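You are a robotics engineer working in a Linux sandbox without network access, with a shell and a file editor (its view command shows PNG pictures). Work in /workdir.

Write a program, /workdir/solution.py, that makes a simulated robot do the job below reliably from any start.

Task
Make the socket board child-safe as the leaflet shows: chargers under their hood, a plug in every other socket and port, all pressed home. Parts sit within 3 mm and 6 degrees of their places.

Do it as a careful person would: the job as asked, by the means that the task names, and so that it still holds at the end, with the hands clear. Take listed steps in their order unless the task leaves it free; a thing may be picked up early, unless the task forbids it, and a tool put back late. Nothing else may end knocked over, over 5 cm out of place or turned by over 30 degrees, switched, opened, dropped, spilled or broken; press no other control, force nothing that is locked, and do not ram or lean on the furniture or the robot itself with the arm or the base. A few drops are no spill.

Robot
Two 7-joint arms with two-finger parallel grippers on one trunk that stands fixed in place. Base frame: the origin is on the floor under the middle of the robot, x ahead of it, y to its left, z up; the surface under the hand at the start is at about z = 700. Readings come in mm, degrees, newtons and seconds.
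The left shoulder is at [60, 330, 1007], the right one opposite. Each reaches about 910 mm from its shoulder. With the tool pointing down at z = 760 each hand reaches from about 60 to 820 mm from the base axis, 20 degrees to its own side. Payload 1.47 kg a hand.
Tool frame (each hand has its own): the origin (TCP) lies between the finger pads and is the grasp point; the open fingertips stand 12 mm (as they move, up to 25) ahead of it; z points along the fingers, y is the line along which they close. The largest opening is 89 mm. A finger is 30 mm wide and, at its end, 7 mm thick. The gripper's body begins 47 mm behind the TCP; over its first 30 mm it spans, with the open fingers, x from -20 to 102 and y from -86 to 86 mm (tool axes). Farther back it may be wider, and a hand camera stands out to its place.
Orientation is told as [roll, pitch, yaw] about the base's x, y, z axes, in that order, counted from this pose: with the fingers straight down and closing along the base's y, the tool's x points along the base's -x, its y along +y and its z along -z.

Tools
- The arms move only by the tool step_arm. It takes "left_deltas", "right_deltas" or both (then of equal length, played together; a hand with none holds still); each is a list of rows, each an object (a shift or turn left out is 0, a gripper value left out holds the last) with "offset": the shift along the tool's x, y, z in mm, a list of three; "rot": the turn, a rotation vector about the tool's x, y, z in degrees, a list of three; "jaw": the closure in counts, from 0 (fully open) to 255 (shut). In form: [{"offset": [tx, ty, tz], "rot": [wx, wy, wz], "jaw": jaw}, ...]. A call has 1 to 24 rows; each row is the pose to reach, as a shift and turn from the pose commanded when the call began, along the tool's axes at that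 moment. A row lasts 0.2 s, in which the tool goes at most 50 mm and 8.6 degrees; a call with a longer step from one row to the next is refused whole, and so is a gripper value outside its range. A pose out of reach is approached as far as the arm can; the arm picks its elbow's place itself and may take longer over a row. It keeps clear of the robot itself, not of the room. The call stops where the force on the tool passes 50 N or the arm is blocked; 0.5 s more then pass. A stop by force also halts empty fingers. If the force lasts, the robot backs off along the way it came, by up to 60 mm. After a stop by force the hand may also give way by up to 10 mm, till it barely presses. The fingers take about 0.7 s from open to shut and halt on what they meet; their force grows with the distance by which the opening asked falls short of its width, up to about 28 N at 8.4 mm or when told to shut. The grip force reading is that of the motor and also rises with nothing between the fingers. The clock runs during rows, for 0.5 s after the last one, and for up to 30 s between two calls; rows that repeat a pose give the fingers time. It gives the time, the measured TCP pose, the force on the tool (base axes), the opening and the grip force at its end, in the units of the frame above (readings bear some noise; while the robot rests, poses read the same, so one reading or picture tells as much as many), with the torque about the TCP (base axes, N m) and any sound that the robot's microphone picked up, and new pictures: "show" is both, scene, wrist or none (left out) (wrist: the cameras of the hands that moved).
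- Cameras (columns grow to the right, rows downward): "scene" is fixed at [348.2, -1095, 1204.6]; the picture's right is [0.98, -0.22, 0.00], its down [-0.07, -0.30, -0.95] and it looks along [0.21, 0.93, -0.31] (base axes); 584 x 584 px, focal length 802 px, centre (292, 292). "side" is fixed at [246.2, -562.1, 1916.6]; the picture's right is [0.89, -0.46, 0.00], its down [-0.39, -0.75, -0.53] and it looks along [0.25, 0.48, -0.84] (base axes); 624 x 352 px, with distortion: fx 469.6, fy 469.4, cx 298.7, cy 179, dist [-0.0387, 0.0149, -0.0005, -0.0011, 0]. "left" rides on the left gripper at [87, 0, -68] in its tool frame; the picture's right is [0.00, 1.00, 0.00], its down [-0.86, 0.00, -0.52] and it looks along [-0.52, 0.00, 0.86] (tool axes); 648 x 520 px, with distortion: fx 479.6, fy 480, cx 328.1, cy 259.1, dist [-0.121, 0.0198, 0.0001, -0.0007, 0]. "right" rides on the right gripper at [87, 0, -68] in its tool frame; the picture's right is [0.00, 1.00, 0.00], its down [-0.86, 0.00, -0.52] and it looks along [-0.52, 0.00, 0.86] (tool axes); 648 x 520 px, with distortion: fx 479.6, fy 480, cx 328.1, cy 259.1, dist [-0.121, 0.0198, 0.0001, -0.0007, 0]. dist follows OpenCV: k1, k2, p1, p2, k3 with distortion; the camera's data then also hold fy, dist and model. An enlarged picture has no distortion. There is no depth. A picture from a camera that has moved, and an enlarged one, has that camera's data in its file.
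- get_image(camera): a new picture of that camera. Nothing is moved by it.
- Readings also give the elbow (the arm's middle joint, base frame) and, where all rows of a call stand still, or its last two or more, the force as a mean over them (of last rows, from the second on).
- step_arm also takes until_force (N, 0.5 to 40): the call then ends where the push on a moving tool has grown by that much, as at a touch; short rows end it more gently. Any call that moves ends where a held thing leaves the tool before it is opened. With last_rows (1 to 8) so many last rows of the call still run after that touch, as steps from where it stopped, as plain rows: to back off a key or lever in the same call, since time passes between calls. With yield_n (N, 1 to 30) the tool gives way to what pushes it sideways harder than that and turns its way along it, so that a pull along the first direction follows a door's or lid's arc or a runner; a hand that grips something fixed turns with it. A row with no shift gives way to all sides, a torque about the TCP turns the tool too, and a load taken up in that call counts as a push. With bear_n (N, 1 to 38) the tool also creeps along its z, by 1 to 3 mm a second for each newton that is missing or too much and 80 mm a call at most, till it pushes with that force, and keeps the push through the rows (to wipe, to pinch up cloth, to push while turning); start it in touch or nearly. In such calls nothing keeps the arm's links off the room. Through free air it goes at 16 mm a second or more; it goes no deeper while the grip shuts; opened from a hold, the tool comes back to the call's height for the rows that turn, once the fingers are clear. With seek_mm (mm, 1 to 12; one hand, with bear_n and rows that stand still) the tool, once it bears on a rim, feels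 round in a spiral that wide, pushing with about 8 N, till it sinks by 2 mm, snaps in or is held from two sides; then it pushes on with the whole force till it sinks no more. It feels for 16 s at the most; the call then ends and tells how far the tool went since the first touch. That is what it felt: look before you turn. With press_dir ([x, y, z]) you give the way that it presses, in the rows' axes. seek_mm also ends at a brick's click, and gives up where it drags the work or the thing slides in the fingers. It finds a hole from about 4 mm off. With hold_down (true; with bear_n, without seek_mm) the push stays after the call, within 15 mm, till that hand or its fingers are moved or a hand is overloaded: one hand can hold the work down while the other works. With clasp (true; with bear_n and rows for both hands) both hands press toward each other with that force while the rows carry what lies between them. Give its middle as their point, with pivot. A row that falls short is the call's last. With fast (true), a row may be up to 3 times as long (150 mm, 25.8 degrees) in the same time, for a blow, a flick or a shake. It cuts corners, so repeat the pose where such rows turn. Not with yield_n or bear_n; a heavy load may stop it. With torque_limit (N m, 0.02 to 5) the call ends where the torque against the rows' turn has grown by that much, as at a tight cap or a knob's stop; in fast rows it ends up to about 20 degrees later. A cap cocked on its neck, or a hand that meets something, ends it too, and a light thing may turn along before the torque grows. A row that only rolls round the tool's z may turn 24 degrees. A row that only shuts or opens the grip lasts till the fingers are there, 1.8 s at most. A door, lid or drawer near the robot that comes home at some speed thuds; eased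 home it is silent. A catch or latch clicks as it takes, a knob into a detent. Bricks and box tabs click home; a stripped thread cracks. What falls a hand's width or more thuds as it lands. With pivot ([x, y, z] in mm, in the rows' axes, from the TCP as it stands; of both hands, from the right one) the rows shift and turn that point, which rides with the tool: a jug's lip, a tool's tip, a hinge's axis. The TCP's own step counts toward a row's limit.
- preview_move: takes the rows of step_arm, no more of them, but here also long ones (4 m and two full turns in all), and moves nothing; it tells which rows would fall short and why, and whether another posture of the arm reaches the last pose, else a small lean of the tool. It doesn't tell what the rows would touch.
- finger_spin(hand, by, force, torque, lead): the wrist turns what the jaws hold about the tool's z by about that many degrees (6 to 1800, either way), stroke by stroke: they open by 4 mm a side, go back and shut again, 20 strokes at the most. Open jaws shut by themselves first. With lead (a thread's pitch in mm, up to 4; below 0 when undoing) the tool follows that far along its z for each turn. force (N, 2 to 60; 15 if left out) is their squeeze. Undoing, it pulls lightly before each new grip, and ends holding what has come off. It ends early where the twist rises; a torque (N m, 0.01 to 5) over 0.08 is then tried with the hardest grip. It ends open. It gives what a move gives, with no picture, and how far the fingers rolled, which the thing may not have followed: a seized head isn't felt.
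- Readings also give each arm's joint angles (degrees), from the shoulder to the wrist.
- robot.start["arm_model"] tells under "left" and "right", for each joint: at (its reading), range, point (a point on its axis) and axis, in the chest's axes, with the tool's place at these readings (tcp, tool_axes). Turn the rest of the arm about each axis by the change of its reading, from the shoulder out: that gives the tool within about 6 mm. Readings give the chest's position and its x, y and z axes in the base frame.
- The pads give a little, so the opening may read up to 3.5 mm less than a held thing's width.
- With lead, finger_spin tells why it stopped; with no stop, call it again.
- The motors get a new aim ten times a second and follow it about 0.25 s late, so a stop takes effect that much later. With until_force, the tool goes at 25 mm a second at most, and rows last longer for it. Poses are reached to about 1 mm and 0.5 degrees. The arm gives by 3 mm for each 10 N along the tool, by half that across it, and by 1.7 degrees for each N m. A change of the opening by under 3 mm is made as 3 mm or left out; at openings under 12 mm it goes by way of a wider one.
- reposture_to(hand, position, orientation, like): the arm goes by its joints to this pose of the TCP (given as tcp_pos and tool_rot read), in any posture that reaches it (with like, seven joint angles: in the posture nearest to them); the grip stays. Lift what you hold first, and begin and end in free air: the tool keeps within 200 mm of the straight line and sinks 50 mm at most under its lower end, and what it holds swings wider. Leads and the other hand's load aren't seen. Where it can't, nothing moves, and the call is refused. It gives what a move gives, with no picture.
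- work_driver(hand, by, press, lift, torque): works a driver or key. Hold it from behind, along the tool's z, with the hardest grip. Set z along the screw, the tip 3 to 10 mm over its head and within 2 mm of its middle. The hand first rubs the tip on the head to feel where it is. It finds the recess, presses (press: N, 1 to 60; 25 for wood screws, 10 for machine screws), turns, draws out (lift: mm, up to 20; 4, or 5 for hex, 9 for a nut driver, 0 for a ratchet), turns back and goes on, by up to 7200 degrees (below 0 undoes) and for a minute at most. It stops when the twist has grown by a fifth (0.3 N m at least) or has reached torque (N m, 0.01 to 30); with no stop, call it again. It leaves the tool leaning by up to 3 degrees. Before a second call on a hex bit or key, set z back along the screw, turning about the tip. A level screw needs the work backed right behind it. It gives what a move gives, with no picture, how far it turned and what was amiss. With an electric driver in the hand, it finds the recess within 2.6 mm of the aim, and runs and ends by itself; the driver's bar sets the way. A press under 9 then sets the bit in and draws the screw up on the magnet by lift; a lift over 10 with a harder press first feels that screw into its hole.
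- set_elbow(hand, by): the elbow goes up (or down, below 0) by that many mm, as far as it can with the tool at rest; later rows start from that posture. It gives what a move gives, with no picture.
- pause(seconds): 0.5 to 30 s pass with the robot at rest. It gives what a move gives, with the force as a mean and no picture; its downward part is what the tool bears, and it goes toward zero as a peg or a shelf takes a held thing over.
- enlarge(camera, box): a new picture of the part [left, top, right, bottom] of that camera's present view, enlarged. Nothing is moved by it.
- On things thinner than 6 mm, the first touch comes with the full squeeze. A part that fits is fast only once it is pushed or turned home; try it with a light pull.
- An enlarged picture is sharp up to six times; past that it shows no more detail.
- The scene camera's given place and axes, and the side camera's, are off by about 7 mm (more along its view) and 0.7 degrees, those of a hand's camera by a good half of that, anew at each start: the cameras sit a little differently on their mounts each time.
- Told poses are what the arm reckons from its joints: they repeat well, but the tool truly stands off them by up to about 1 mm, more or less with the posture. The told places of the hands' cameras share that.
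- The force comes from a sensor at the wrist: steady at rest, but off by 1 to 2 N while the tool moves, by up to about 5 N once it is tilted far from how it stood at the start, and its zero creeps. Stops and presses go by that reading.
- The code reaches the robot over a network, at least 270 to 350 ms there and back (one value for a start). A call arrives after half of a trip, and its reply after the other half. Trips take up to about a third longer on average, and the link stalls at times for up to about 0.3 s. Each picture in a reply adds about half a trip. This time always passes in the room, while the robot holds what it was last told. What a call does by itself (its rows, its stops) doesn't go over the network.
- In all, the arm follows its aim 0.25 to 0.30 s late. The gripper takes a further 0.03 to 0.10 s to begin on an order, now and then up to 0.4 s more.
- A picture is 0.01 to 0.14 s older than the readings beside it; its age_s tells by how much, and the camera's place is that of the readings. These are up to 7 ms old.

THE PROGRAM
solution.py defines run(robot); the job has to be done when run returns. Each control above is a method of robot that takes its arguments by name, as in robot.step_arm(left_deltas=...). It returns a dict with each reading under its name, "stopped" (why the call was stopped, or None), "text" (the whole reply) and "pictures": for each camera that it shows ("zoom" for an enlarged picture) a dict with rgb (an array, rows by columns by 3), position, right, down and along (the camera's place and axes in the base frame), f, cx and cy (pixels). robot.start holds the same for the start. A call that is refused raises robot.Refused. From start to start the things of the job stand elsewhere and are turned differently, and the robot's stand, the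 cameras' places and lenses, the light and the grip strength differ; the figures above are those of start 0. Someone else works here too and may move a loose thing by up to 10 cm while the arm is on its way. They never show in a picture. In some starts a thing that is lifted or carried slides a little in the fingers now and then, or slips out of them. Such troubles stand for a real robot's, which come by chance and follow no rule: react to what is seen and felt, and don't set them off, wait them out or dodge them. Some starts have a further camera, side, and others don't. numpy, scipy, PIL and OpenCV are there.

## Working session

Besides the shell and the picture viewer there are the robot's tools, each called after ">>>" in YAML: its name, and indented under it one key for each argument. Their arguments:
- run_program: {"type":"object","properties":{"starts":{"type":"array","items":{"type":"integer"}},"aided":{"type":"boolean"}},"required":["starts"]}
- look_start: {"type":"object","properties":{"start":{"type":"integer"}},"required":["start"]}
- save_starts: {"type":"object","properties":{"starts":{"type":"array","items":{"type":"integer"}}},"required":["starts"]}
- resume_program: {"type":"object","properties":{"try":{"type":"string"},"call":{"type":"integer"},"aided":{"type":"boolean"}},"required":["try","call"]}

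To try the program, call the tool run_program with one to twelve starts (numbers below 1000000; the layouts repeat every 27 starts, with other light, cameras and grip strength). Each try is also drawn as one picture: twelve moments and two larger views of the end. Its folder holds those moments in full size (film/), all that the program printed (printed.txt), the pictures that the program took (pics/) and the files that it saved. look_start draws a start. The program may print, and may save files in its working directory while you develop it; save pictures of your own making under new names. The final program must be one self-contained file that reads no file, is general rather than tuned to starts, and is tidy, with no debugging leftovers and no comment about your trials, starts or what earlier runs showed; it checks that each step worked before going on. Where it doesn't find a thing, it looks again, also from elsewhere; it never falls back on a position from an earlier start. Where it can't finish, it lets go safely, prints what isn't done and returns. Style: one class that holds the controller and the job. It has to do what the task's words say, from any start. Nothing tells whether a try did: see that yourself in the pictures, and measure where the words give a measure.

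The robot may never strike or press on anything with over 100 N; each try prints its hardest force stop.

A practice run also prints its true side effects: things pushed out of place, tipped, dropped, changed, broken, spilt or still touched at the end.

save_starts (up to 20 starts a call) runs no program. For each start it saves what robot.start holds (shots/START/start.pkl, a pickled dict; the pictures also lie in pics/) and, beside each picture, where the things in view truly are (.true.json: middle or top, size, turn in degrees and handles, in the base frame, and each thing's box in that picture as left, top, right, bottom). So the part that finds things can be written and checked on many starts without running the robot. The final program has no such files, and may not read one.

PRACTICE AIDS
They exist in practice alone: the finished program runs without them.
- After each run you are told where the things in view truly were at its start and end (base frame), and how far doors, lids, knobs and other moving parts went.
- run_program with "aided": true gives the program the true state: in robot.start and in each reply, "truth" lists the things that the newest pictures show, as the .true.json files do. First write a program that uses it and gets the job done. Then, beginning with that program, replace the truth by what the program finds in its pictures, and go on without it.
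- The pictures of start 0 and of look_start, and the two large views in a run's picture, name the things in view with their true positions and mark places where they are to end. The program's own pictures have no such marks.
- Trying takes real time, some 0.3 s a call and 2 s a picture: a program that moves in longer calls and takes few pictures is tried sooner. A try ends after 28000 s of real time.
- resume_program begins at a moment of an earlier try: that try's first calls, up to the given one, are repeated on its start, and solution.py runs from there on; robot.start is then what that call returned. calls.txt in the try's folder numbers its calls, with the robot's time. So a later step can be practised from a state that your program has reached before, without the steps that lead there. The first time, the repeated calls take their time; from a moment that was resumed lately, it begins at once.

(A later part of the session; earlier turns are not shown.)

```bash
cd /workdir; cat src/g_handle.py
```

```text
    # ------------------------------------------------------------ taking and leaving parts

    def forget(self, item):
        self.loose = [other for other in self.loose if other is not item]

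    def inspect(self, item):
        """Measures how a loose part lies, from two sides or more."""
        kind, views, seen_from = item.kind, [], []
        guess = middle_of(kind, item.frame)
        self.attempt = SimpleNamespace(kind=kind, place=guess, tool=None)
        least = 3 if self.setbacks_of(item) else 2
        while len(views) < least + 2:
            hand = self.go_to_see(self.hands_for(guess), guess, 190 + 2 * kind.radius, kind.radius, seen_from, item)
            views.append(self.look(hand, guess + 1.15 * (kind.radius + 8) * np.vstack([np.eye(3), -np.eye(3)])))
            if len(views) >= least:
                latest = views[-3:]
                floor = heights_at(self.ground, guess + lattice([-30, 0, 30], [-30, 0, 30], [0])).min()
                frame, share = locate(kind, latest, [self.clear_for(view, kind, item) for view in latest],
                                      item.frame, min(floor, self.level))
                self.note("inspect", kind, frame, share, latest)
                if share > 0.5:
                    item.frame = frame
                    return
                if share < 0.25:
                    break
        self.forget(item)
        raise RuntimeError(f"the {kind.name} is not where it was")

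    def withdraw(self, hand, gap):
        """Opens the fingers and draws them back the way they came."""
        self.set_gap(hand, gap)
        self.held = None
        self.glide(hand, backed(self.tool(hand), APPROACH), 18.0)

    def last_look(self, hand, item, rough):
        """Corrects a part's pose from just before the grasp: by its own outline, or by the board that hems it in."""
        kind, before = item.kind, self.board
        base = BOARD_PIECES[4]
        if rough and (abs((inverse(self.board @ base.frame) @ item.frame)[:2, 3]) < base.half[:2] + 20).all():
            self.track_board(self.look(hand))
            item.frame = self.board @ inverse(before) @ item.frame
            return
        view = self.look_at(hand, kind, item.frame, 10)
        frame, share = follow(kind, [item.frame], view, self.clear_for(view, kind, item), [1.5, 1.5, 0.7, 1, 1, 2])
        self.note("before the grasp", kind, frame, share, [view])
        if share < 0.35 or apart(frame, item.frame)[0] > 6:
            raise RuntimeError(f"the {kind.name} is not seen where it was")
        item.frame = frame

    def pick(self, item, carry):
        """Takes a part, after a last look at it, and lifts it."""
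        kind, hand, gap = item.kind, carry.hand, opening_for(carry.width, carry.skew)
        self.attempt.tool = skewed(kind, item.frame, carry.skew) @ carry.grasp
        self.travel(hand, backed(self.attempt.tool, APPROACH), gap)
        self.last_look(hand, item, carry.rough)
        target = skewed(kind, item.frame, carry.skew) @ carry.grasp
        way_in = np.array([backed(target, share * APPROACH) for share in (0.95, 0.8, 0.6, 0.4, 0.2, 0.1, 0, 0)])
        if not self.play(hand, way_in, until_force=7) and apart(self.tool(hand), target)[0] > 2.5:
            self.glide(hand, backed(self.tool(hand), APPROACH), 18.0)
            raise RuntimeError(f"the fingers met something on the way to the {kind.name}")
        self.set_gap(hand, 0)
        width = max(self.gap(hand) + 1, 5.0) if carry.rough else carry.width
        if abs(self.gap(hand) + 1 - width) > 2.8:
            self.withdraw(hand, max(gap, self.gap(hand) + 5))
            raise RuntimeError(f"the fingers did not close on the {kind.name} as planned")
        self.forget(item)
        in_hand = inverse(carry.grasp)
        self.held = SimpleNamespace(item=item, kind=kind, hand=hand, frame=in_hand, width=width, seat=carry.seat,
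                                    contact=apply(in_hand, carry.contact[None])[0], taken_at=target, rough=carry.rough)
        self.glide(hand, shifted(self.tool(hand), UP * LIFT), 12.0)

    def check_grip(self):
        if self.gap(self.held.hand) < (1.2 if self.held.rough else self.held.width - 4):
            raise RuntimeError(f"the {self.held.kind.name} has slipped out of the fingers")

    def measure_held(self):
        """Measures how the part sits in the fingers, between which it may have slid or turned."""
        self.check_grip()
        held = self.held
        view = self.look_at(held.hand, held.kind, self.tool(held.hand) @ held.frame, 10)
        clear = view.clear if held.kind is CHARGER else self.clear_for(view, held.kind)
        if held.kind is PORT_PLUG:
            clear = past_fingers(view, clear, 1.8)
        basis = view.tool @ pose(held.contact)
        guesses = [basis @ pose([x, 0, z], about(1, pitch)) @ pose(-held.contact) @ held.frame
                   for pitch, x, z in lattice([0, -12, 12, -24, 24], [0, -5, 5], [0, 5])]
        frame, share = follow(held.kind, guesses, view, clear, [3, 0.9, 3, 1, 5, 1], basis)
        self.note("in hand", held.kind, frame, share, [view])
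        if share < 0.35:
            raise RuntimeError(f"the {held.kind.name} is not to be made out in the fingers")
        held.frame = inverse(view.tool) @ frame
        return view

    def put_down(self, target):
        """Lowers the tool to this pose, or till it feels a touch, and leaves the part there."""
        held, hand = self.held, self.held.hand
        self.check_grip()
        self.play(hand, np.array([shifted(target, UP * height) for height in (20, 15, 10, 7, 5, 3, 1.5, 0, -1, -1)]),
                  until_force=4)
        held.item.frame = self.tool(hand) @ held.frame
        self.withdraw(hand, opening_for(held.width + 6 * held.rough))
        self.loose.append(held.item)

    def carry_to(self, end):
        """Leaves the held part in this pose."""
        held = self.held
        for _ in range(1 if held.rough else 2):
            if not held.rough:
                self.measure_held()
            self.travel(held.hand, shifted(end @ inverse(held.frame), UP * 22))
        self.put_down(end @ inverse(held.frame))

    # ------------------------------------------------------------ seating parts

    def choose_seat(self):
        """The number and the pose on the board of the free seat that suits the part best as it is held."""
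        held, arm = self.held, self.arms[self.held.hand]
        options = [(number, held.kind.seats[number] @ twin) for number in self.free_seats(held.kind)
                   for twin in held.kind.twins]
        tools = np.array([self.board @ seat @ inverse(held.frame) for _, seat in options])
        roomy = margins_of(self.heights())
        room = np.min([room_cost(margins, shifted(tools, UP * 1.5), np.full(len(tools), held.width)) + surcharge
                       for margins, surcharge in ((roomy, 0), (SimpleNamespace(near=roomy.bare, far=roomy.far), 8))], 0)
        cost = room + reach_cost(arm, tools) + [5 * (number != held.seat) for number, _ in options]
        for i in np.argsort(cost):
            if np.isfinite(cost[i]) and within_reach(arm, tools[i]):
                return options[i]
        raise RuntimeError(f"no free seat can be reached with the {held.kind.name} held so")

    def over_seat(self, seat, height):
        """The tool's pose that holds the part at this height over its seat."""
        return self.board @ shifted(seat, UP * height) @ inverse(self.held.frame)

    def height_over(self, seat):
        return (inverse(self.board @ seat) @ self.tool(self.held.hand) @ self.held.frame)[2, 3]

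    def come_over_seat(self):
        """Carries the part over a seat, following the board if that has been moved."""
        hand, kind = self.held.hand, self.held.kind
        height = CHARGER.top + PAD_HEIGHT + 15 if kind is HOOD else kind.entry + 25
        for _ in range(3):
            number, seat = self.choose_seat()
            before = self.board
            self.travel(hand, self.over_seat(seat, height))
            self.check_grip()
            if self.track_board(self.look(hand)) is None:
                self.find_board([other for other in HANDS if other != hand])
            elif apart(before, self.board)[0] < 10:
                self.measure_held()
                if kind is HOOD:
                    self.glide(hand, self.over_seat(seat, height))
                return number, seat
        raise RuntimeError("the board does not stay put")

    def line_up(self, seat):
        """Brings the part just over its seat, by pictures that show both."""
        hand, height = self.held.hand, self.held.kind.entry + HOVER
        self.glide(hand, self.over_seat(seat, height), 5.0, until_force=7)
        for _ in range(4):
            if self.track_board(self.look(hand), (2, 2, 1, 0.2, 0.2, 0.5)) is None and self.held.kind is not HOOD:
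                raise RuntimeError("the board is not where it was")
            self.track_board(self.measure_held(), IN_PLACE)
            distance, angle = apart(self.tool(hand) @ self.held.frame, self.board @ shifted(seat, UP * height))
            self.note("line up", distance, angle)
            if distance < 2 and angle < 1.5:
                return
            self.glide(hand, self.over_seat(seat, height), 5.0, until_force=7)
        raise RuntimeError("the part does not come to rest over its seat")

    def begin_press(self, hand, point):
        """Notes what a hand reads before it presses on this point: the force and the tool's rotation."""
        tool = self.tool(hand)
        return SimpleNamespace(hand=hand, force=self.force(hand), rotation=tool[:3, :3], normal=self.board[:3, 2],
                               point=apply(inverse(tool), point[None]), snapped=False)

    def push(self, press):
        return (self.force(press.hand) - press.force) @ press.normal

    def listen(self, press):
        press.snapped = press.snapped or "snap" in str(self.reading.get("heard"))

    def bear_down(self, press, force, most):
        """Shifts the tool's aim toward this push along the board's normal, away from any push or lean across it."""
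        hand, normal, tool = press.hand, press.normal, self.tool(press.hand)
        step = np.clip(ARM_GIVE * (force - self.push(press)), -most, most)
        across = self.force(hand) - press.force - self.push(press) * normal
        outward = unit((tool[:3, 3] - self.arms[hand].shoulder) * [1, 1, 0])
        shift = SIDE_GIVE * across - step * (normal + OUTWARD_GIVE * outward)
        lean = np.clip(rotvec_of(press.rotation @ tool[:3, :3].T), -0.7, 0.7)
        shares = np.array([[0.4], [0.8], [1.0], [1.0]])
        self.play(hand, pose(tool[:3, 3] + shares * shift, turn(shares * lean) @ tool[:3, :3]))
        self.listen(press)
        self.note("bear", step, lean, self.force(hand) - press.force, self.reading.get("heard"))

    def follow_tilt(self, press):
        """Turns the tool along with the board, which may tip when it is pressed beyond the mat's edge."""
        tool = self.tool(press.hand)
        point = apply(tool, press.point)[0]
        if press.snapped or point[0] > self.mat_edge()[0]:
            return
        self.track_board(self.look(press.hand), TIPPING)
        tilt = swing(press.normal, self.board[:3, 2])
        if np.linalg.norm(tilt) > 0.8:
            self.glide(press.hand, pose(point, turn(tilt)) @ pose(-point) @ tool)
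            self.listen(press)
            press.normal, press.rotation = self.board[:3, 2], turn(tilt) @ press.rotation
            self.note("tilt", tilt, self.force(press.hand) - press.force)

    def press_up_to(self, press, force):
        """Presses ever harder, till the push reaches this force or the part has snapped home."""
        for _ in range(12):
            if self.push(press) > (min(force, 12) if press.snapped else force):
                return
            self.bear_down(press, min(self.push(press) + 8, force + 3), 6.0)
            self.follow_tilt(press)

    def ease_off(self, press):
        for _ in range(5):
            if self.push(press) < 4:
                return
            self.bear_down(press, 1.0, 12.0)

    def engage(self, seat, press, feel):
        """Lets the part into the seat under a light push, and feels round for that unless it is plainly in."""
        hand, entry = press.hand, self.held.kind.entry
        heights = (HOVER - 1, HOVER - 1, 2, 0, -1.5, -3, -4.5, -4.5)
        self.play(hand, np.array([self.over_seat(seat, entry + height) for height in heights]), until_force=9)
        self.listen(press)
        self.press_up_to(press, 7)
        self.note("engage", (inverse(self.board @ seat) @ self.tool(hand) @ self.held.frame)[:3, 3] - UP * entry, self.force(hand) - press.force)
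        if not press.snapped and (feel or self.height_over(seat) > entry - 5):
            self.ease_off(press)
            down = self.tool(hand)[:3, :3].T @ -press.normal
            self.play(hand, self.tool(hand)[None], bear_n=10, seek_mm=4, press_dir=down.tolist())
            self.listen(press)
            self.follow_tilt(press)
            self.note("engage", (inverse(self.board @ seat) @ self.tool(hand) @ self.held.frame)[:3, 3] - UP * entry, self.force(hand) - press.force)

    def seat_height(self, hand, kind, seat):
        """How far a part stands out of this seat, as seen; None if it isn't seen there."""
        self.track_board(self.look(hand), (3, 3, 1, 0.2, 0.2, 1), [(kind, self.board @ seat)])
        view = self.look_at(hand, kind, self.board @ seat, 22)
        self.track_board(view, IN_PLACE, [(kind, self.board @ seat)])
        home = self.board @ seat
        frame, share = follow(bare_body(kind), home @ pose(np.outer([0, 4, 9], UP)), view, self.clear_for(view, kind),
                              [0.4, 0.4, 4, 1, 1, 1], home)
        self.note("seated", kind, frame, share, [view], (inverse(home) @ frame)[:3, 3])
        return (inverse(home) @ frame)[2, 3] if share > 0.35 else None

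    def insert(self):
        """Seats the held part and lets go of it."""
        held, hand, kind = self.held, self.held.hand, self.held.kind
        self.measure_held()
        number, seat = self.come_over_seat()
        for attempt in range(3):
            self.line_up(seat)
            board, press = self.board, self.begin_press(hand, (self.tool(hand) @ held.frame)[:3, 3])
            self.engage(seat, press, feel=attempt > 0)
            if press.snapped or self.height_over(seat) < kind.entry - 2.5:
                self.press_up_to(press, kind.press)
            self.ease_off(press)
            sunk, self.board = self.height_over(seat) < min(kind.entry - 6, 6), board
            if press.snapped or sunk:
                self.withdraw(hand, opening_for(held.width))
                return self.confirm(hand, held.item, number, seat, press.snapped)
            self.glide(hand, self.over_seat(seat, kind.entry + HOVER + 8), 4.0)
            self.measure_held()
        raise RuntimeError(f"the {kind.name} does not go in")

    def confirm(self, hand, item, number, seat, pressed):
        """Checks that a part is home, if need be from other sides; presses it in if it stands out or made no snap."""
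        kind, seen_from = item.kind, []
        for attempt in range(5):
            height = self.seat_height(hand, kind, seat)
            if height is not None and height < 2.0 and pressed:
                self.seated[kind.name][number] = seat
                return
            item.frame = self.board @ shifted(seat, UP * max(height or 0, 0))
            self.loose.append(item)
            if attempt == 4 or attempt > 1 and height is None:
                raise RuntimeError(f"the {kind.name} is not seated")
            if height is not None and (attempt or not pressed):
                self.press_with_tips(hand, kind, item.frame)
                pressed = True
            self.go_to_see([hand], middle_of(kind, item.frame), 190 + 2 * kind.radius, kind.radius, seen_from, item)
            self.forget(item)

    def seat_under(self, item):
        """The number and the pose on the board of a free seat in which a part already sticks, or None."""
        for number, twin in itertools.product(self.free_seats(item.kind), item.kind.twins):
            seat = item.kind.seats[number] @ twin
            x, y, z = (inverse(self.board @ seat) @ item.frame)[:3, 3]
            if np.hypot(x, y) < 3 and z < item.kind.entry - 3 and apart(self.board @ seat, item.frame)[1] < 8:
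                return number, seat
        return None

    def press_with_tips(self, hand, kind, frame):
        """Presses on the top of a part with the shut fingers."""
        top = apply(frame, [[0, 0, kind.top]])[0]
        tools = backed(pose(top, frame[:3, :3] @ about(2, np.arange(0, 360, 90)) @ FINGERS_DOWN), tip_reach(0))
        target = tools[np.argmin(reach_cost(self.arms[hand], tools))]
        self.travel(hand, backed(target, 15), 0)
        board, press = self.board, self.begin_press(hand, top + 15 * frame[:3, 2])
        self.glide(hand, backed(target, -2), 3.0, until_force=5)
        self.press_up_to(press, kind.press)
        self.ease_off(press)
        self.glide(hand, backed(self.tool(hand), APPROACH), 8.0)
        self.board = board

    # ------------------------------------------------------------ the whole job

    def lies_far(self, item):
        return min(np.linalg.norm(arm.shoulder - item.frame[:3, 3]) for arm in self.arms.values()) > FAR_OFF

    def next_carry(self, item, goals, pressing):
        """A carry toward the goals; a rough one for a part that is hemmed in, hard to reach or has often failed."""
        setbacks = self.setbacks_of(item)
        scene = (margins_of(prop_up(self.heights(item), item.kind, item.frame)), self.mat, self.level,
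                 [attempt.tool for attempt in setbacks if attempt.tool is not None])
        carry = plan(self.arms, item.kind, item.frame, goals, pressing, *scene)
        if carry is None or len(setbacks) > 2 or self.lies_far(item) and carry.cost > 22:
            carry = plan_clearing(self.arms, item.kind, item.frame, self.board, *scene) or carry
        self.note("plan", carry)
        return carry

    def fetch(self, item, goals, pressing=True):
        """Gets a part into a grasp that can bring it to one of these poses, if need be by way of other rests."""
        for _ in range(8):
            carry, rakes = self.next_carry(item, goals, pressing), []
            hoods = [other for other in self.loose if other.kind is HOOD and other is not item]
            if hoods and self.lies_far(item) and (carry is None or carry.rough and carry.cost > 12):
                arm = self.arms[self.hands_for(item.frame[:3, 3])[0]]
                rakes = raking_poses(arm, item.kind, item.frame, margins_of(self.heights(item)))
            if rakes:
                self.rake_in(item, hoods[0], rakes)
            elif carry is None:
                raise RuntimeError(f"there is no way to take the {item.kind.name}")
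            else:
                self.pick(item, carry)
                if carry.seat is not None:
                    return carry
                self.carry_to(carry.end)
            self.inspect(item)
        raise RuntimeError(f"the {item.kind.name} does not come to lie handily")

    def rake_in(self, item, hood, rakes):
        """Draws a part that lies beyond reach nearer with the hood, and lays the hood back where it was."""
        self.inspect(hood)
        home, carry = hood.frame, self.fetch(hood, dict(enumerate(rakes)), pressing=False)
        hand, outward = carry.hand, unit(carry.end[:3, 2] * [1, 1, 0])
        self.travel(hand, shifted(carry.end @ carry.grasp, UP * LIFT - STROKE * outward))
        self.measure_held()
        behind = carry.end @ inverse(self.held.frame)
        self.glide(hand, shifted(behind, UP * LIFT), 12.0, until_force=10)
        self.glide(hand, behind, 4.0, until_force=4)
        self.glide(hand, shifted(self.tool(hand), -STROKE * outward), 5.0, until_force=10)
        item.frame = shifted(item.frame, (self.tool(hand) - behind)[:3, 3] * [1, 1, 0] + 5 * outward)
        self.glide(hand, shifted(self.tool(hand), UP * LIFT + 12 * outward), 6.0)
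        self.carry_to(hood.frame)
        self.inspect(hood)
        spots, safe = free_spots(HOOD, home, margins_of(self.heights(hood)), self.mat, self.level)
        for _, rests in itertools.islice(stations(HOOD, spots[:1], safe), 1):
            self.carry_to(self.fetch(hood, dict(enumerate(rests)), pressing=False).end)

    def deliver(self, item):
        """Brings one part into a seat, or presses it home if it already sticks in one."""
        self.inspect(item)
        place = self.seat_under(item)
        if place is not None and len(self.setbacks_of(item)) < 2:
            self.forget(item)
            self.confirm(self.active, item, *place, pressed=False)
        else:
            self.fetch(item, self.free_seats(item.kind))
            self.insert()

    def recover(self):
        """After a setback, a part still held goes back to where it was taken, and the hand ends open and clear."""
        held = self.held
        if held is None:
            return
        hand = held.hand
        try:
            self.check_grip()
            self.glide(hand, shifted(self.tool(hand), UP * 20), 8.0)
            target = held.item.frame @ inverse(held.frame)
            target = target if apart(target, held.taken_at)[1] < 12 else held.taken_at
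            self.travel(hand, shifted(target, UP * 22))
            self.put_down(target)
        except self.troubles:
            if self.gap(hand) > 3:
                drop = self.tool(hand)[2, 3] - self.level + MAT_HEIGHT
                self.glide(hand, shifted(self.tool(hand), -UP * drop), 5.0, until_force=5)
            self.withdraw(hand, opening_for(max(self.gap(hand), held.width)))

    def fill(self, kind):
        """Fills the seats of one kind, for as long as there is hope; each setback is followed by a new survey."""
        setbacks = in_vain = 0
        while self.free_seats(kind) and setbacks < 14 and in_vain < 4:
            items = [item for item in self.loose if item.kind is kind]
            self.attempt = None
            try:
                if self.astray or not items:
                    self.survey(SURVEYS[in_vain % 2])
                    in_vain += 1
                else:
                    in_vain = 0
                    self.deliver(min(items, key=lambda item: (len(self.setbacks_of(item)), item.frame[0, 3])))
            except self.troubles as setback:
                print(f"Setback: {setback}.")
                setbacks, self.astray = setbacks + 1, True
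                self.setbacks += [self.attempt] if self.attempt else []
                self.recover()

    def work(self):
        try:
            for hand in HANDS:
                self.straighten(hand)
            self.first_survey()
            for kind in LEAFLET_ORDER:
                if kind is not HOOD or not self.free_seats(CHARGER):
                    self.fill(kind)
            self.activate(None)
        except self.troubles as setback:
            print(f"Stopped: {setback}.")
            with suppress(*self.troubles):
                self.recover()
        missing = [f"{len(kind.seats) - len(self.seated[kind.name])} x {kind.name}" for kind in LEAFLET_ORDER
                   if len(self.seated[kind.name]) < len(kind.seats)]
        print(f"Not done: {', '.join(missing)}." if missing else "All parts are seated.")

    def note(self, *_):
        pass


def run(robot):
    SocketBoardJob(robot).work()
```

```bash
cd /workdir/dev; cat tr.sh; ls ../runs | tail -20; ls ../runs/043_start129 | head -60; ./tr.sh 043_start129 516 630 | cut -c1-220 | head -120
```

```text
#!/bin/bash
# tr.sh RUN FROM TO [all]: the trace between two calls
f=$(ls -d /workdir/runs/$1*)/trace.txt
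awk -F'[][ ]' -v a=${2:-0} -v b=${3:-99999} '$2>=a && $2<=b' $f | if [ -z "$4" ]; then grep -v "bear\|\] board [0-9]\|engage\|line up"; else cat; fi | cut -c1-${W:-170}
040_start119
040_start120
040_start121
040_start122
040_start123
040_start124
041_start125
041_start126
041_start127
041_start128
041_start129
041_start130
042_start131
042_start132
042_start133
042_start134
042_start135
042_start136
043_start129
043_start134
calls.txt
film
film.png
follows.pkl
log.pkl
pics
printed.txt
solution.py
state0054.pkl
state0118.pkl
state0156.pkl
state0178.pkl
state0234.pkl
state0267.pkl
state0302.pkl
state0346.pkl
state0378.pkl
state0410.pkl
state0445.pkl
state0478.pkl
state0516.pkl
state0598.pkl
state0630.pkl
state0743.pkl
state0791.pkl
state0825.pkl
state0856.pkl
state0892.pkl
trace.txt
v0061_inspect0.jpg
v0061_inspect1.jpg
v0064_beforethegrasp0.jpg
v0068_inhand0.jpg
v0072_inhand0.jpg
v0075_inhand0.jpg
v0098_seated0.jpg
v0125_inspect0.jpg
v0125_inspect1.jpg
v0128_beforethegrasp0.jpg
v0132_inhand0.jpg
v0136_inhand0.jpg
v0139_inhand0.jpg
v0156_seated0.jpg
v0163_inspect0.jpg
v0163_inspect1.jpg
v0165_seated0.jpg
v0178_seated0.jpg
v0185_inspect0.jpg
v0185_inspect1.jpg
v0188_beforethegrasp0.jpg
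v0192_inhand0.jpg
v0195_inhand0.jpg
v0206_inspect0.jpg
v0206_inspect1.jpg
v0211_beforethegrasp0.jpg
v0215_inhand0.jpg
v0219_inhand0.jpg
v0222_inhand0.jpg
v0234_seated0.jpg
v0241_inspect0.jpg
[516 873] seated port plug [364.5, -81.8, 759.8] tilt 1 yaw 23 share 0.98 [-0.49, 0.37, -0.79]
[516 873] === deliver port plug [ 635. -420.  744.]
[522 882] inspect port plug [635.1, -419.7, 742.8] tilt 4 yaw 89 share 0.71
[522 882] plan right w 18.0 skew 0 seat 1 cost 1.8 pitch 0 end [392.8, -70.3, 754.8] tilt 1 tooltilt 1
[525 888] before the grasp port plug [634.5, -420.1, 742.1] tilt 4 yaw 90 share 0.75
[529 894] in hand port plug [635.0, -421.8, 782.3] tilt 1 yaw 90 share 1.00 moved [0.6, -0.4, -1.5] [-0.0, 2.8, 0.2]
[533 900] in hand port plug [394.1, -70.8, 793.2] tilt 0 yaw -157 share 0.99 moved [-1.2, -0.2, 1.5] [-0.1, -1.0, 0.1]
[536 903] in hand port plug [393.2, -70.7, 774.8] tilt 2 yaw -157 share 1.00 moved [-0.5, -0.0, 0.1] [-0.0, 1.3, 0.1]
[537 907] STOP stopped in row 8 (right hand): the force on the tool changed by as much as was asked; the commanded pose now lies on the row's line, as far along as the to
[540 910] tilt [0.0, -1.3, 0.0] [-2.3, -1.6, 8.1]
[547 922] in hand port plug [395.7, -69.8, 783.5] tilt 1 yaw -157 share 1.00 moved [-0.1, 0.0, 0.1] [0.1, -0.0, -0.1]
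[550 924] in hand port plug [393.7, -71.2, 773.8] tilt 1 yaw -157 share 1.00 moved [-0.2, 0.0, 0.1] [0.0, 0.2, -0.0]
[555 950] tilt [0.1, -3.3, -0.0] [1.4, -0.3, 8.4]
[559 955] in hand port plug [392.0, -70.9, 781.1] tilt 1 yaw -157 share 1.00 moved [0.1, 0.0, -0.2] [-0.1, -0.2, 0.1]
[562 957] in hand port plug [392.9, -71.3, 774.0] tilt 1 yaw -157 share 1.00 moved [-0.4, 0.0, 0.5] [0.0, -0.1, -0.0]
[565 960] in hand port plug [393.8, -66.7, 774.9] tilt 1 yaw -158 share 1.00 moved [0.1, -0.0, -0.2] [-0.1, 0.3, 0.1]
[570 971] tilt [0.0, -1.1, 0.0] [-1.3, -1.8, 7.2]
[573 974] in hand port plug [393.7, -66.5, 781.9] tilt 0 yaw -158 share 1.00 moved [0.3, -0.0, -0.3] [0.0, -0.4, -0.1]
[573 974] SETBACK the port plug does not go in
[589 1004] straighten right [ 21.  12.  12.  82. -22.  60.  39.]
[598 1013] listed [('port ', [681, -420, 742]), ('port ', [635, -422, 745]), ('hood', [754, -403, 742]), ('charg', [665, 306, 755]), ('charg', [600, 305, 759]), ('charg',
[598 1013] === deliver port plug [ 681. -420.  742.]
[599 1023] straighten left [ 15.  14.  19.  79. -24.  61.  39.]
[605 1030] inspect port plug [680.6, -419.9, 741.4] tilt 6 yaw 89 share 0.77
[605 1030] plan right w 18.0 skew 0 seat 1 cost 2.2 pitch 0 end [392.5, -65.7, 756.5] tilt 1 tooltilt 1
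[608 1036] before the grasp port plug [680.8, -419.3, 741.2] tilt 5 yaw 90 share 0.79
[612 1043] in hand port plug [681.5, -421.1, 782.6] tilt 1 yaw 90 share 1.00 moved [-0.4, -0.4, -1.0] [0.1, 4.3, -0.2]
[616 1048] in hand port plug [392.8, -66.5, 795.7] tilt 0 yaw -158 share 1.00 moved [-1.0, -0.2, 1.3] [-0.2, -0.7, 0.2]
[619 1052] in hand port plug [393.5, -66.4, 775.7] tilt 2 yaw -158 share 1.00 moved [-0.4, -0.0, 0.1] [-0.1, 1.0, 0.1]
[622 1070] HEARD snap
[630 1080] seated port plug [396.9, -64.8, 760.0] tilt 0 yaw -158 share 1.00 [0.73, 0.02, -1.01]
[630 1080] === deliver port plug [ 635. -422.  745.]
```

```bash
cd /workdir; cat src/f_job.py; cat dev/build.py
```

```text
# ---------------------------------------------------------------- the job

HANDS = ("left", "right")
SIDE = {"left": 1.0, "right": -1.0}
SURVEYS = [[(690, 480), (690, 260), (690, 50)], [(560, 420), (760, 380), (740, 120), (500, 100)]]
RESTS = np.array([[505.0, 585.0, TABLE_LEVEL + 400], [380.0, 480.0, TABLE_LEVEL + 450]])
ANYWHERE, NEARBY, IN_PLACE = (20, 20, 5, 1, 1, 5), (5, 5, 1.5, 0.3, 0.3, 1.5), (0.4, 0.4, 0.2, 0.05, 0.05, 0.1)
TIPPING = (2, 2, 4, 1.5, 1.5, 1)
FAR_OFF = 890.0
ARM_GIVE, SIDE_GIVE, OUTWARD_GIVE = 0.7, 0.35, 0.3


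class SocketBoardJob:
    """Drives both arms and does the job. A step that did not work raises RuntimeError and is tried anew."""

    def __init__(self, robot):
        self.robot = robot
        self.troubles = (RuntimeError, ValueError, IndexError, cv2.error, robot.Refused)
        self.reading = robot.start
        self.lens = {hand: robot.start["pictures"][hand] for hand in HANDS}
        self.arms = {hand: arm_of(robot.start, hand) for hand in HANDS}
        self.bias = {hand: np.zeros(3) for hand in HANDS}
        self.told_mount = {hand: inverse(self.tool(hand)) @ told_frame(self.lens[hand]) for hand in HANDS}
        self.mount = dict(self.told_mount)
        self.white = {hand: np.ones(3) for hand in HANDS}
        self.active = None
        self.level = TABLE_LEVEL + MAT_HEIGHT
        self.ground = np.full((MAP_SIZE[::-1] / CELL).astype(int), self.level + 60, np.float32)
        self.ground[:, int((840 - MAP_CORNER[0]) / CELL):] = self.level + LEAFLET_SLOPE[2]
        self.board = self.leaflet = self.mat = self.held = self.attempt = None
        self.loose, self.setbacks = [], []
        self.astray = False
        self.seated = {kind.name: {} for kind in LEAFLET_ORDER}

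    # ------------------------------------------------------------ readings and moves

    def tool(self, hand):
        rotation = Rotation.from_euler("xyz", self.reading[f"{hand}_tool_rot"], degrees=True).as_matrix()
        return pose(self.reading[f"{hand}_tcp_pos"] + self.bias[hand], rotation @ FINGERS_DOWN)

    def joints(self, hand):
        return np.array(self.reading[f"{hand}_joint angles"])

    def gap(self, hand):
        return self.reading[f"{hand}_finger_gap"]

    def force(self, hand):
        return np.array(self.reading[f"{hand}_wrist_force"])

    def holds(self, hand):
        return self.held is not None and self.held.hand == hand

    def play(self, hand, poses, gap=None, **options):
        """Takes the tool through poses that lie at most one row apart; false if it was stopped."""
        origin = self.tool(hand)
        for first in range(0, len(poses), 24):
            chunk = poses[first:first + 24]
            rows = rows_of(origin, chunk)
            if gap is not None:
                rows[min(2, len(rows) - 1)]["jaw"] = int(round(255 * (1 - min(gap / FULL_GAP, 1))))
            self.reading = self.robot.step_arm(**{f"{hand}_deltas": rows}, **options)
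            origin = chunk[-1]
            if self.reading["stopped"]:
                return False
        return True

    def glide(self, hand, target, step=44.0, **options):
        """Goes straight to a pose nearby."""
        return self.play(hand, in_rows(np.array([self.tool(hand), target]), step), **options)

    def set_gap(self, hand, gap):
        self.play(hand, self.tool(hand)[None], gap)

    def route(self, hand, target, goal, gap=None):
        """Poses, a row apart, that lead to a target over whatever stands in the way, and no higher."""
        widest = float(np.ceil(max(self.gap(hand), gap or 0)))
        outline = [finger_points(widest), body_points(widest)]
        if self.holds(hand):
            outline.append(apply(self.held.frame, self.held.kind.points[::4]))
        heights = cv2.dilate(np.maximum(self.heights(), self.level + BOARD_HEIGHT + 8), disc(22)) + 16
        start = self.tool(hand)
        path = over_obstacles(sweep(self.arms[hand], start, self.joints(hand), target, goal.joints),
                              np.vstack(outline), heights)
        legs = [np.array([start, path[0]]), path, np.array([path[-1], target])]
        return np.concatenate([in_rows(leg) for leg in legs if len(leg) > 2 or apart(*leg)[0] > 1])

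    def follow_route(self, hand, poses, gap):
        """Plays a route, each stretch after a preview; false if the arm could not follow it."""
        for stage in np.array_split(poses, len(poses) // 22 + 1):
            preview = self.robot.preview_move(**{f"{hand}_deltas": rows_of(self.tool(hand), stage)})
            if "every row is in reach" not in preview["text"]:
                return False
            if not self.play(hand, stage, gap):
                raise RuntimeError(f"the move was stopped: {self.reading['stopped']}")
        distance, angle = apart(self.tool(hand), poses[-1])
        return distance < 5 and angle < 2.5

    def straighten(self, hand):
        """Brings an arm to rest at its side, in a plain posture if it finds one there or a little nearer."""
        arm = self.arms[hand]
        rest, tucked = pose(RESTS * [1, SIDE[hand], 1], tool_rotation(np.zeros(3), 180))
        plain = posture(arm, rest)
        for place in (rest, tucked, rest):
            self.play(hand, self.route(hand, rest, plain))
            if abs(self.joints(hand) - plain.joints).max() > 60:
                self.reading = self.robot.set_elbow(hand=hand, by=300)
            if abs(self.joints(hand) - plain.joints).max() < 25:
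                break
            with suppress(self.robot.Refused):
                like = posture(arm, place).joints.tolist()
                self.reading = self.robot.reposture_to(hand=hand, position=place[:3, 3].tolist(),
                                                       orientation=[0, 0, 180], like=like)
                if place is rest:
                    break
        if apart(self.tool(hand), rest)[0] > 60:
            raise RuntimeError("the arm finds no way to its rest")

    def travel(self, hand, target, gap=None):
        """Goes to a pose anywhere over the table, by way of the rest if the arm is or would get twisted."""
        self.activate(hand)
        arm = self.arms[hand]
        goal = posture(arm, target)
        if goal is None:
            raise RuntimeError("the pose is out of reach")
        twisted = abs(self.joints(hand)[1]) > 25 and abs(self.joints(hand)[2]) > 95
        if twisted or not self.follow_route(hand, self.route(hand, target, goal, gap), gap):
            self.straighten(hand)
            if not self.follow_route(hand, self.route(hand, target, goal, gap), gap):
                raise RuntimeError("the arm does not get to the pose")
        if elbow_lean(arm, self.joints(hand)) > goal.lean + 22:
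            self.reading = self.robot.set_elbow(hand=hand, by=150)

    def activate(self, hand):
        """Lets one arm work at a time: the other goes to rest at its side."""
        if self.active not in (None, hand):
            self.straighten(self.active)
        self.active = hand

    # ------------------------------------------------------------ looking

    def look(self, hand, points=None):
        """A view from a hand's camera: whole, or enlarged round these points."""
        lens, mount = self.lens[hand], self.mount[hand]
        if points is None:
            picture = self.robot.get_image(camera=hand)["pictures"][hand]
        else:
            size = np.array(lens["rgb"].shape[1::-1])
            pixels = project(SimpleNamespace(camera=self.tool(hand) @ mount, f=lens["f"],
                                             centre=np.array([lens["cx"], lens["cy"]])), points)
            low, high = np.clip(pixels.min(0), 0, size), np.clip(pixels.max(0), 0, size)
            half = size / 2 * np.clip(((high - low) / size).max(), 1 / 6, 0.99)
            centre = np.clip((low + high) / 2, half, size - half)
            box = np.concatenate([centre - half, centre + half]).astype(int).tolist()
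            picture = self.robot.enlarge(camera=hand, box=box)["pictures"]["zoom"]
        view = view_of(picture, hand, self.told_mount[hand], self.gap(hand))
        return develop(view, mount, self.bias[hand], self.white[hand])

    def look_at(self, hand, kind, frame, margin):
        grown = kind.points[::3] + margin * unit(kind.points[::3] - kind.middle)
        return self.look(hand, apply(frame, grown))

    def look_from_above(self, hand, x, y):
        camera = pose([x - 15, y, self.level + 555], about(2, -90) @ about(0, 182))
        self.travel(hand, camera @ inverse(self.mount[hand]), FULL_GAP)
        return self.look(hand)

    def go_to_see(self, hands, target, distance, radius, seen_from, but=None):
        """Brings a camera to look at a target from a side that is not among those given, and adds that side."""
        margins = margins_of(self.heights(but))
        for hand, scale in itertools.product(hands, (1.0, 1.35)):
            tool = viewpoint(self.arms[hand], self.tool(hand), self.mount[hand], target, scale * distance, radius,
                             margins, seen_from)
            if tool is not None:
                self.travel(hand, tool, FULL_GAP)
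                seen_from.append(unit((tool @ self.mount[hand])[:3, 3] - target))
                return hand
        raise RuntimeError("there is no place to look from")

    def hands_for(self, place):
        """Both hands, the handier one for this place first."""
        return sorted(HANDS, key=lambda hand: -SIDE[hand] * place[1] - 80 * (hand == self.active))

    def things(self, but=None):
        """The kind and the pose of each part that is on the board or lies about."""
        on_board = [(kind, self.board @ frame) for kind in LEAFLET_ORDER for frame in self.seated[kind.name].values()]
        return on_board + [(item.kind, item.frame) for item in self.loose if item is not but]

    def heights(self, but=None):
        heights = self.ground.copy()
        for piece in BOARD_PIECES if self.board is not None else ():
            stamp(heights, apply(self.board, piece.points), self.board[:3, 2])
        for kind, frame in self.things(but):
            for piece in kind.pieces:
                stamp(heights, apply(frame, piece.points))
        return heights

    def clear_for(self, view, kind, but=None, pad_too=False):
        """The part of a view in which only the part that is sought can have its colour."""
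        clear = view.clear.copy()
        paint(clear, view, leaflet_points(self.leaflet), 0)
        if kind is THREE_PIN or kind is HOOD and not pad_too:
            piece = BOARD_PIECES[3 if kind is THREE_PIN else 2]
            paint(clear, view, apply(self.board, piece.points + np.sign(piece.points - piece.frame[:3, 3])), 0)
        for other, frame in self.things(but):
            if other is kind:
                paint_pieces(clear, view, kind.pieces, frame, 0)
        return clear

    # ------------------------------------------------------------ finding the board and the parts

    def mat_edge(self):
        return np.array([MAP_CORNER[0] + CELL * cv2.boundingRect(self.mat)[0], 0.0, self.level])

    def tipped_boards(self):
        """The poses that the board takes as it tips over the mat's front edge."""
        if self.mat is None:
            return []
        edge, now = self.mat_edge(), np.degrees(np.arcsin(self.board[0, 2]))
        return pose(edge, about(1, -now - np.arange(0.4, 7, 1.3))) @ pose(-edge) @ self.board

    def track_board(self, view, spread=NEARBY, in_front=()):
        """Updates the board's pose from a view and gives the fit; None if the board isn't seen where it was."""
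        unhidden = view.clear.copy()
        held = [(self.held.kind, view.tool @ self.held.frame)] if self.holds(view.hand) else []
        tall = [(kind, frame) for kind, frame in self.things() if kind in (CHARGER, HOOD)]
        for kind, frame in [*held, *in_front, *tall]:
            paint_pieces(unhidden, view, kind.pieces, frame, 0)
        unhidden = cv2.erode(unhidden, np.ones((5, 5)))
        clear, plugs = np.ones_like(unhidden), []
        for kind, frame in self.things():
            paint_pieces(clear, view, kind.pieces, frame, 0)
        clear = cv2.erode(clear, np.ones((5, 5))) & unhidden
        for kind in (THREE_PIN, TWO_PIN, PORT_PLUG):
            seats = [seat for seat in self.seated[kind.name].values()
                     if sample(view.inside, project(view, apply(self.board @ seat, kind.points[::9]))).any()]
            plugs += itertools.product([kind], seats, [tinted(view, kind, unhidden)] if seats else [])
        best = fit_board(view, self.board, spread, clear, plugs, (2.5, 1.2, 0.6))
        offsets = lattice([0, -14, 14], [0, -14, 14], [0])[:9 if spread is ANYWHERE else 1]
        for starts, reaches in ((self.tipped_boards(), (4, 2.5, 1.2, 0.6)),
                                (self.board @ pose(offsets), (12, 8, 4, 2, 1, 0.6))):
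            for start in starts if best.share < 0.8 and spread is not IN_PLACE else ():
                other = fit_board(view, start, spread, clear, plugs, reaches)
                best = other if other.share > best.share + 0.1 and other.count > 40 else best
        if best.share < 0.6 or best.count < (120 if spread is ANYWHERE else 12):
            return best if best.tried < 25 and spread is not ANYWHERE else None
        self.board = best.frame
        return best

    def spot_board(self, view):
        """Looks for the board anywhere in a view from above."""
        before, guess = self.board, guess_board(view, self.level + BOARD_HEIGHT)
        for self.board in (guess, guess @ pose(rotation=about(2, 180))):
            fit = self.track_board(view, ANYWHERE)
            if fit is not None:
                return fit
        self.board = before
        return None

    def find_board(self, hands):
        for hand, (x, y) in itertools.product(hands, ((620, 40), (520, 120), (700, 180), (560, -120))):
            fit = self.spot_board(self.look_from_above(hand, x, y * SIDE[hand]))
            if fit is not None:
                return fit
        raise RuntimeError("the board is not to be seen")

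    def calibrate_camera(self, hand, overview):
        """Finds how this hand's camera truly sits, from views of the board."""
        matches, seen_from = [(self.spot_board(overview) or self.find_board([hand])).lines], []
        self.white[hand] = white_of(matches[0].view, self.board)
        for _ in range(14):
            self.go_to_see([hand], self.board[:3, 3], 310, 30, seen_from)
            del seen_from[:-5]
            before = self.board
            fit = self.track_board(self.look(hand), ANYWHERE) or self.find_board([hand])
            matches = matches + [fit.lines] if apart(before, self.board)[0] < 30 else [fit.lines]
            if len(matches) >= 5:
                mount, board, share = calibrate(matches[-5:], self.board, self.told_mount[hand])
                self.note("calibrated", share * 100)
                if share > 0.85:
                    self.mount[hand], self.board = mount, board
                    return
        raise RuntimeError("the camera could not be calibrated")

    def first_survey(self):
        """Calibrates both cameras, maps what stays put and lists the parts."""
        views = []
        for hand in HANDS:
            own = [self.look_from_above(hand, x, y * SIDE[hand]) for x, y in SURVEYS[0]]
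            before = self.board
            self.calibrate_camera(hand, own[-1])
            if before is not None and apart(before, self.board)[0] < 6:
                self.bias[hand] = before[:3, 3] - self.board[:3, 3]
                self.board = shifted(self.board, self.bias[hand])
            views += [develop(view, self.mount[hand], self.bias[hand], self.white[hand]) for view in own]
        self.level = self.board[2, 3] - BOARD_HEIGHT
        self.leaflet = find_leaflet([views[2], views[5]], self.level)
        clears = [view.clear.copy() for view in views]
        for view, clear in zip(views, clears):
            paint_pieces(clear, view, BOARD_PIECES, self.board, 0)
            paint(clear, view, leaflet_points(self.leaflet), 0)
        self.ground, self.mat = map_ground(views, clears, self.level, self.leaflet)
        self.list_parts(views)

    def survey(self, places):
        """Looks over the whole top anew."""
        views = []
        for hand in self.hands_for(np.zeros(3)):
            views += [self.look_from_above(hand, x, y * SIDE[hand]) for x, y in places]
            self.track_board(views[-1], ANYWHERE) or self.find_board([hand])
        self.list_parts(views)

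    def list_parts(self, views):
        """Replaces the list of loose parts by those that the views show, as many as seats are free."""
        self.loose, self.astray = [], False
        for kind in (THREE_PIN, TWO_PIN, PORT_PLUG, HOOD, CHARGER):
            clears = [self.clear_for(view, kind, pad_too=not self.free_seats(CHARGER)) for view in views]
            taken = [(middle_of(other, frame), other.radius) for other, frame in self.things() if kind is CHARGER]
            found = []
            for _, place in sorted((blob for view, clear in zip(views, clears)
                                    for blob in blobs(view, kind, clear, self.level + 25)), key=lambda blob: -blob[0]):
                if near_mat(self.mat, place) and all(np.linalg.norm((place - other)[:2]) > 0.9 * radius
                                                     for other, radius in taken):
                    taken.append((place, kind.radius))
                    found.append(rough_pose(kind, views, clears, place))
            found = [(SimpleNamespace(kind=kind, frame=frame), score) for frame, score in found if score > 0.45]
            found.sort(key=lambda entry: 0.15 * len(self.setbacks_of(entry[0])) - entry[1])
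            self.loose += [item for item, _ in found[:len(self.free_seats(kind))]]

    def setbacks_of(self, item):
        """The attempts that failed on a part where it lies now."""
        return [attempt for attempt in self.setbacks if attempt.kind is item.kind
                and np.linalg.norm(attempt.place - middle_of(item.kind, item.frame)) < item.kind.radius]

    def free_seats(self, kind):
        return {number: self.board @ seat for number, seat in enumerate(kind.seats)
                if number not in self.seated[kind.name]}

import sys,glob
src=''
for f in sorted(glob.glob('/workdir/src/*.py')):
    t=open(f).read().strip('\n')+'\n'; src+=('' if not src else '\n' if t[0]==' ' else '\n\n')+t
open('/workdir/dev/sol.py','w').write(src)
resume=[a for a in sys.argv[1:] if a.endswith('.pkl')]
for h in [a for a in sys.argv[1:] if not a.endswith('.pkl')]: src+='\n\n'+open('/workdir/dev/hook_%s.py'%h).read()
if resume: src=src.replace('RESUME = None','RESUME = %r'%('/workdir/'+resume[0]))
if len(sys.argv)==1:
    src=''.join(l for l in src.splitlines(True) if not l.lstrip().startswith('self.note('))
    src=src.replace('    def note(self, *_):\n        pass\n\n','').rstrip()+'\n'
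    assert 'note(' not in src
open('/workdir/solution.py','w').write(src)
print(len(src.splitlines()),'lines')
```

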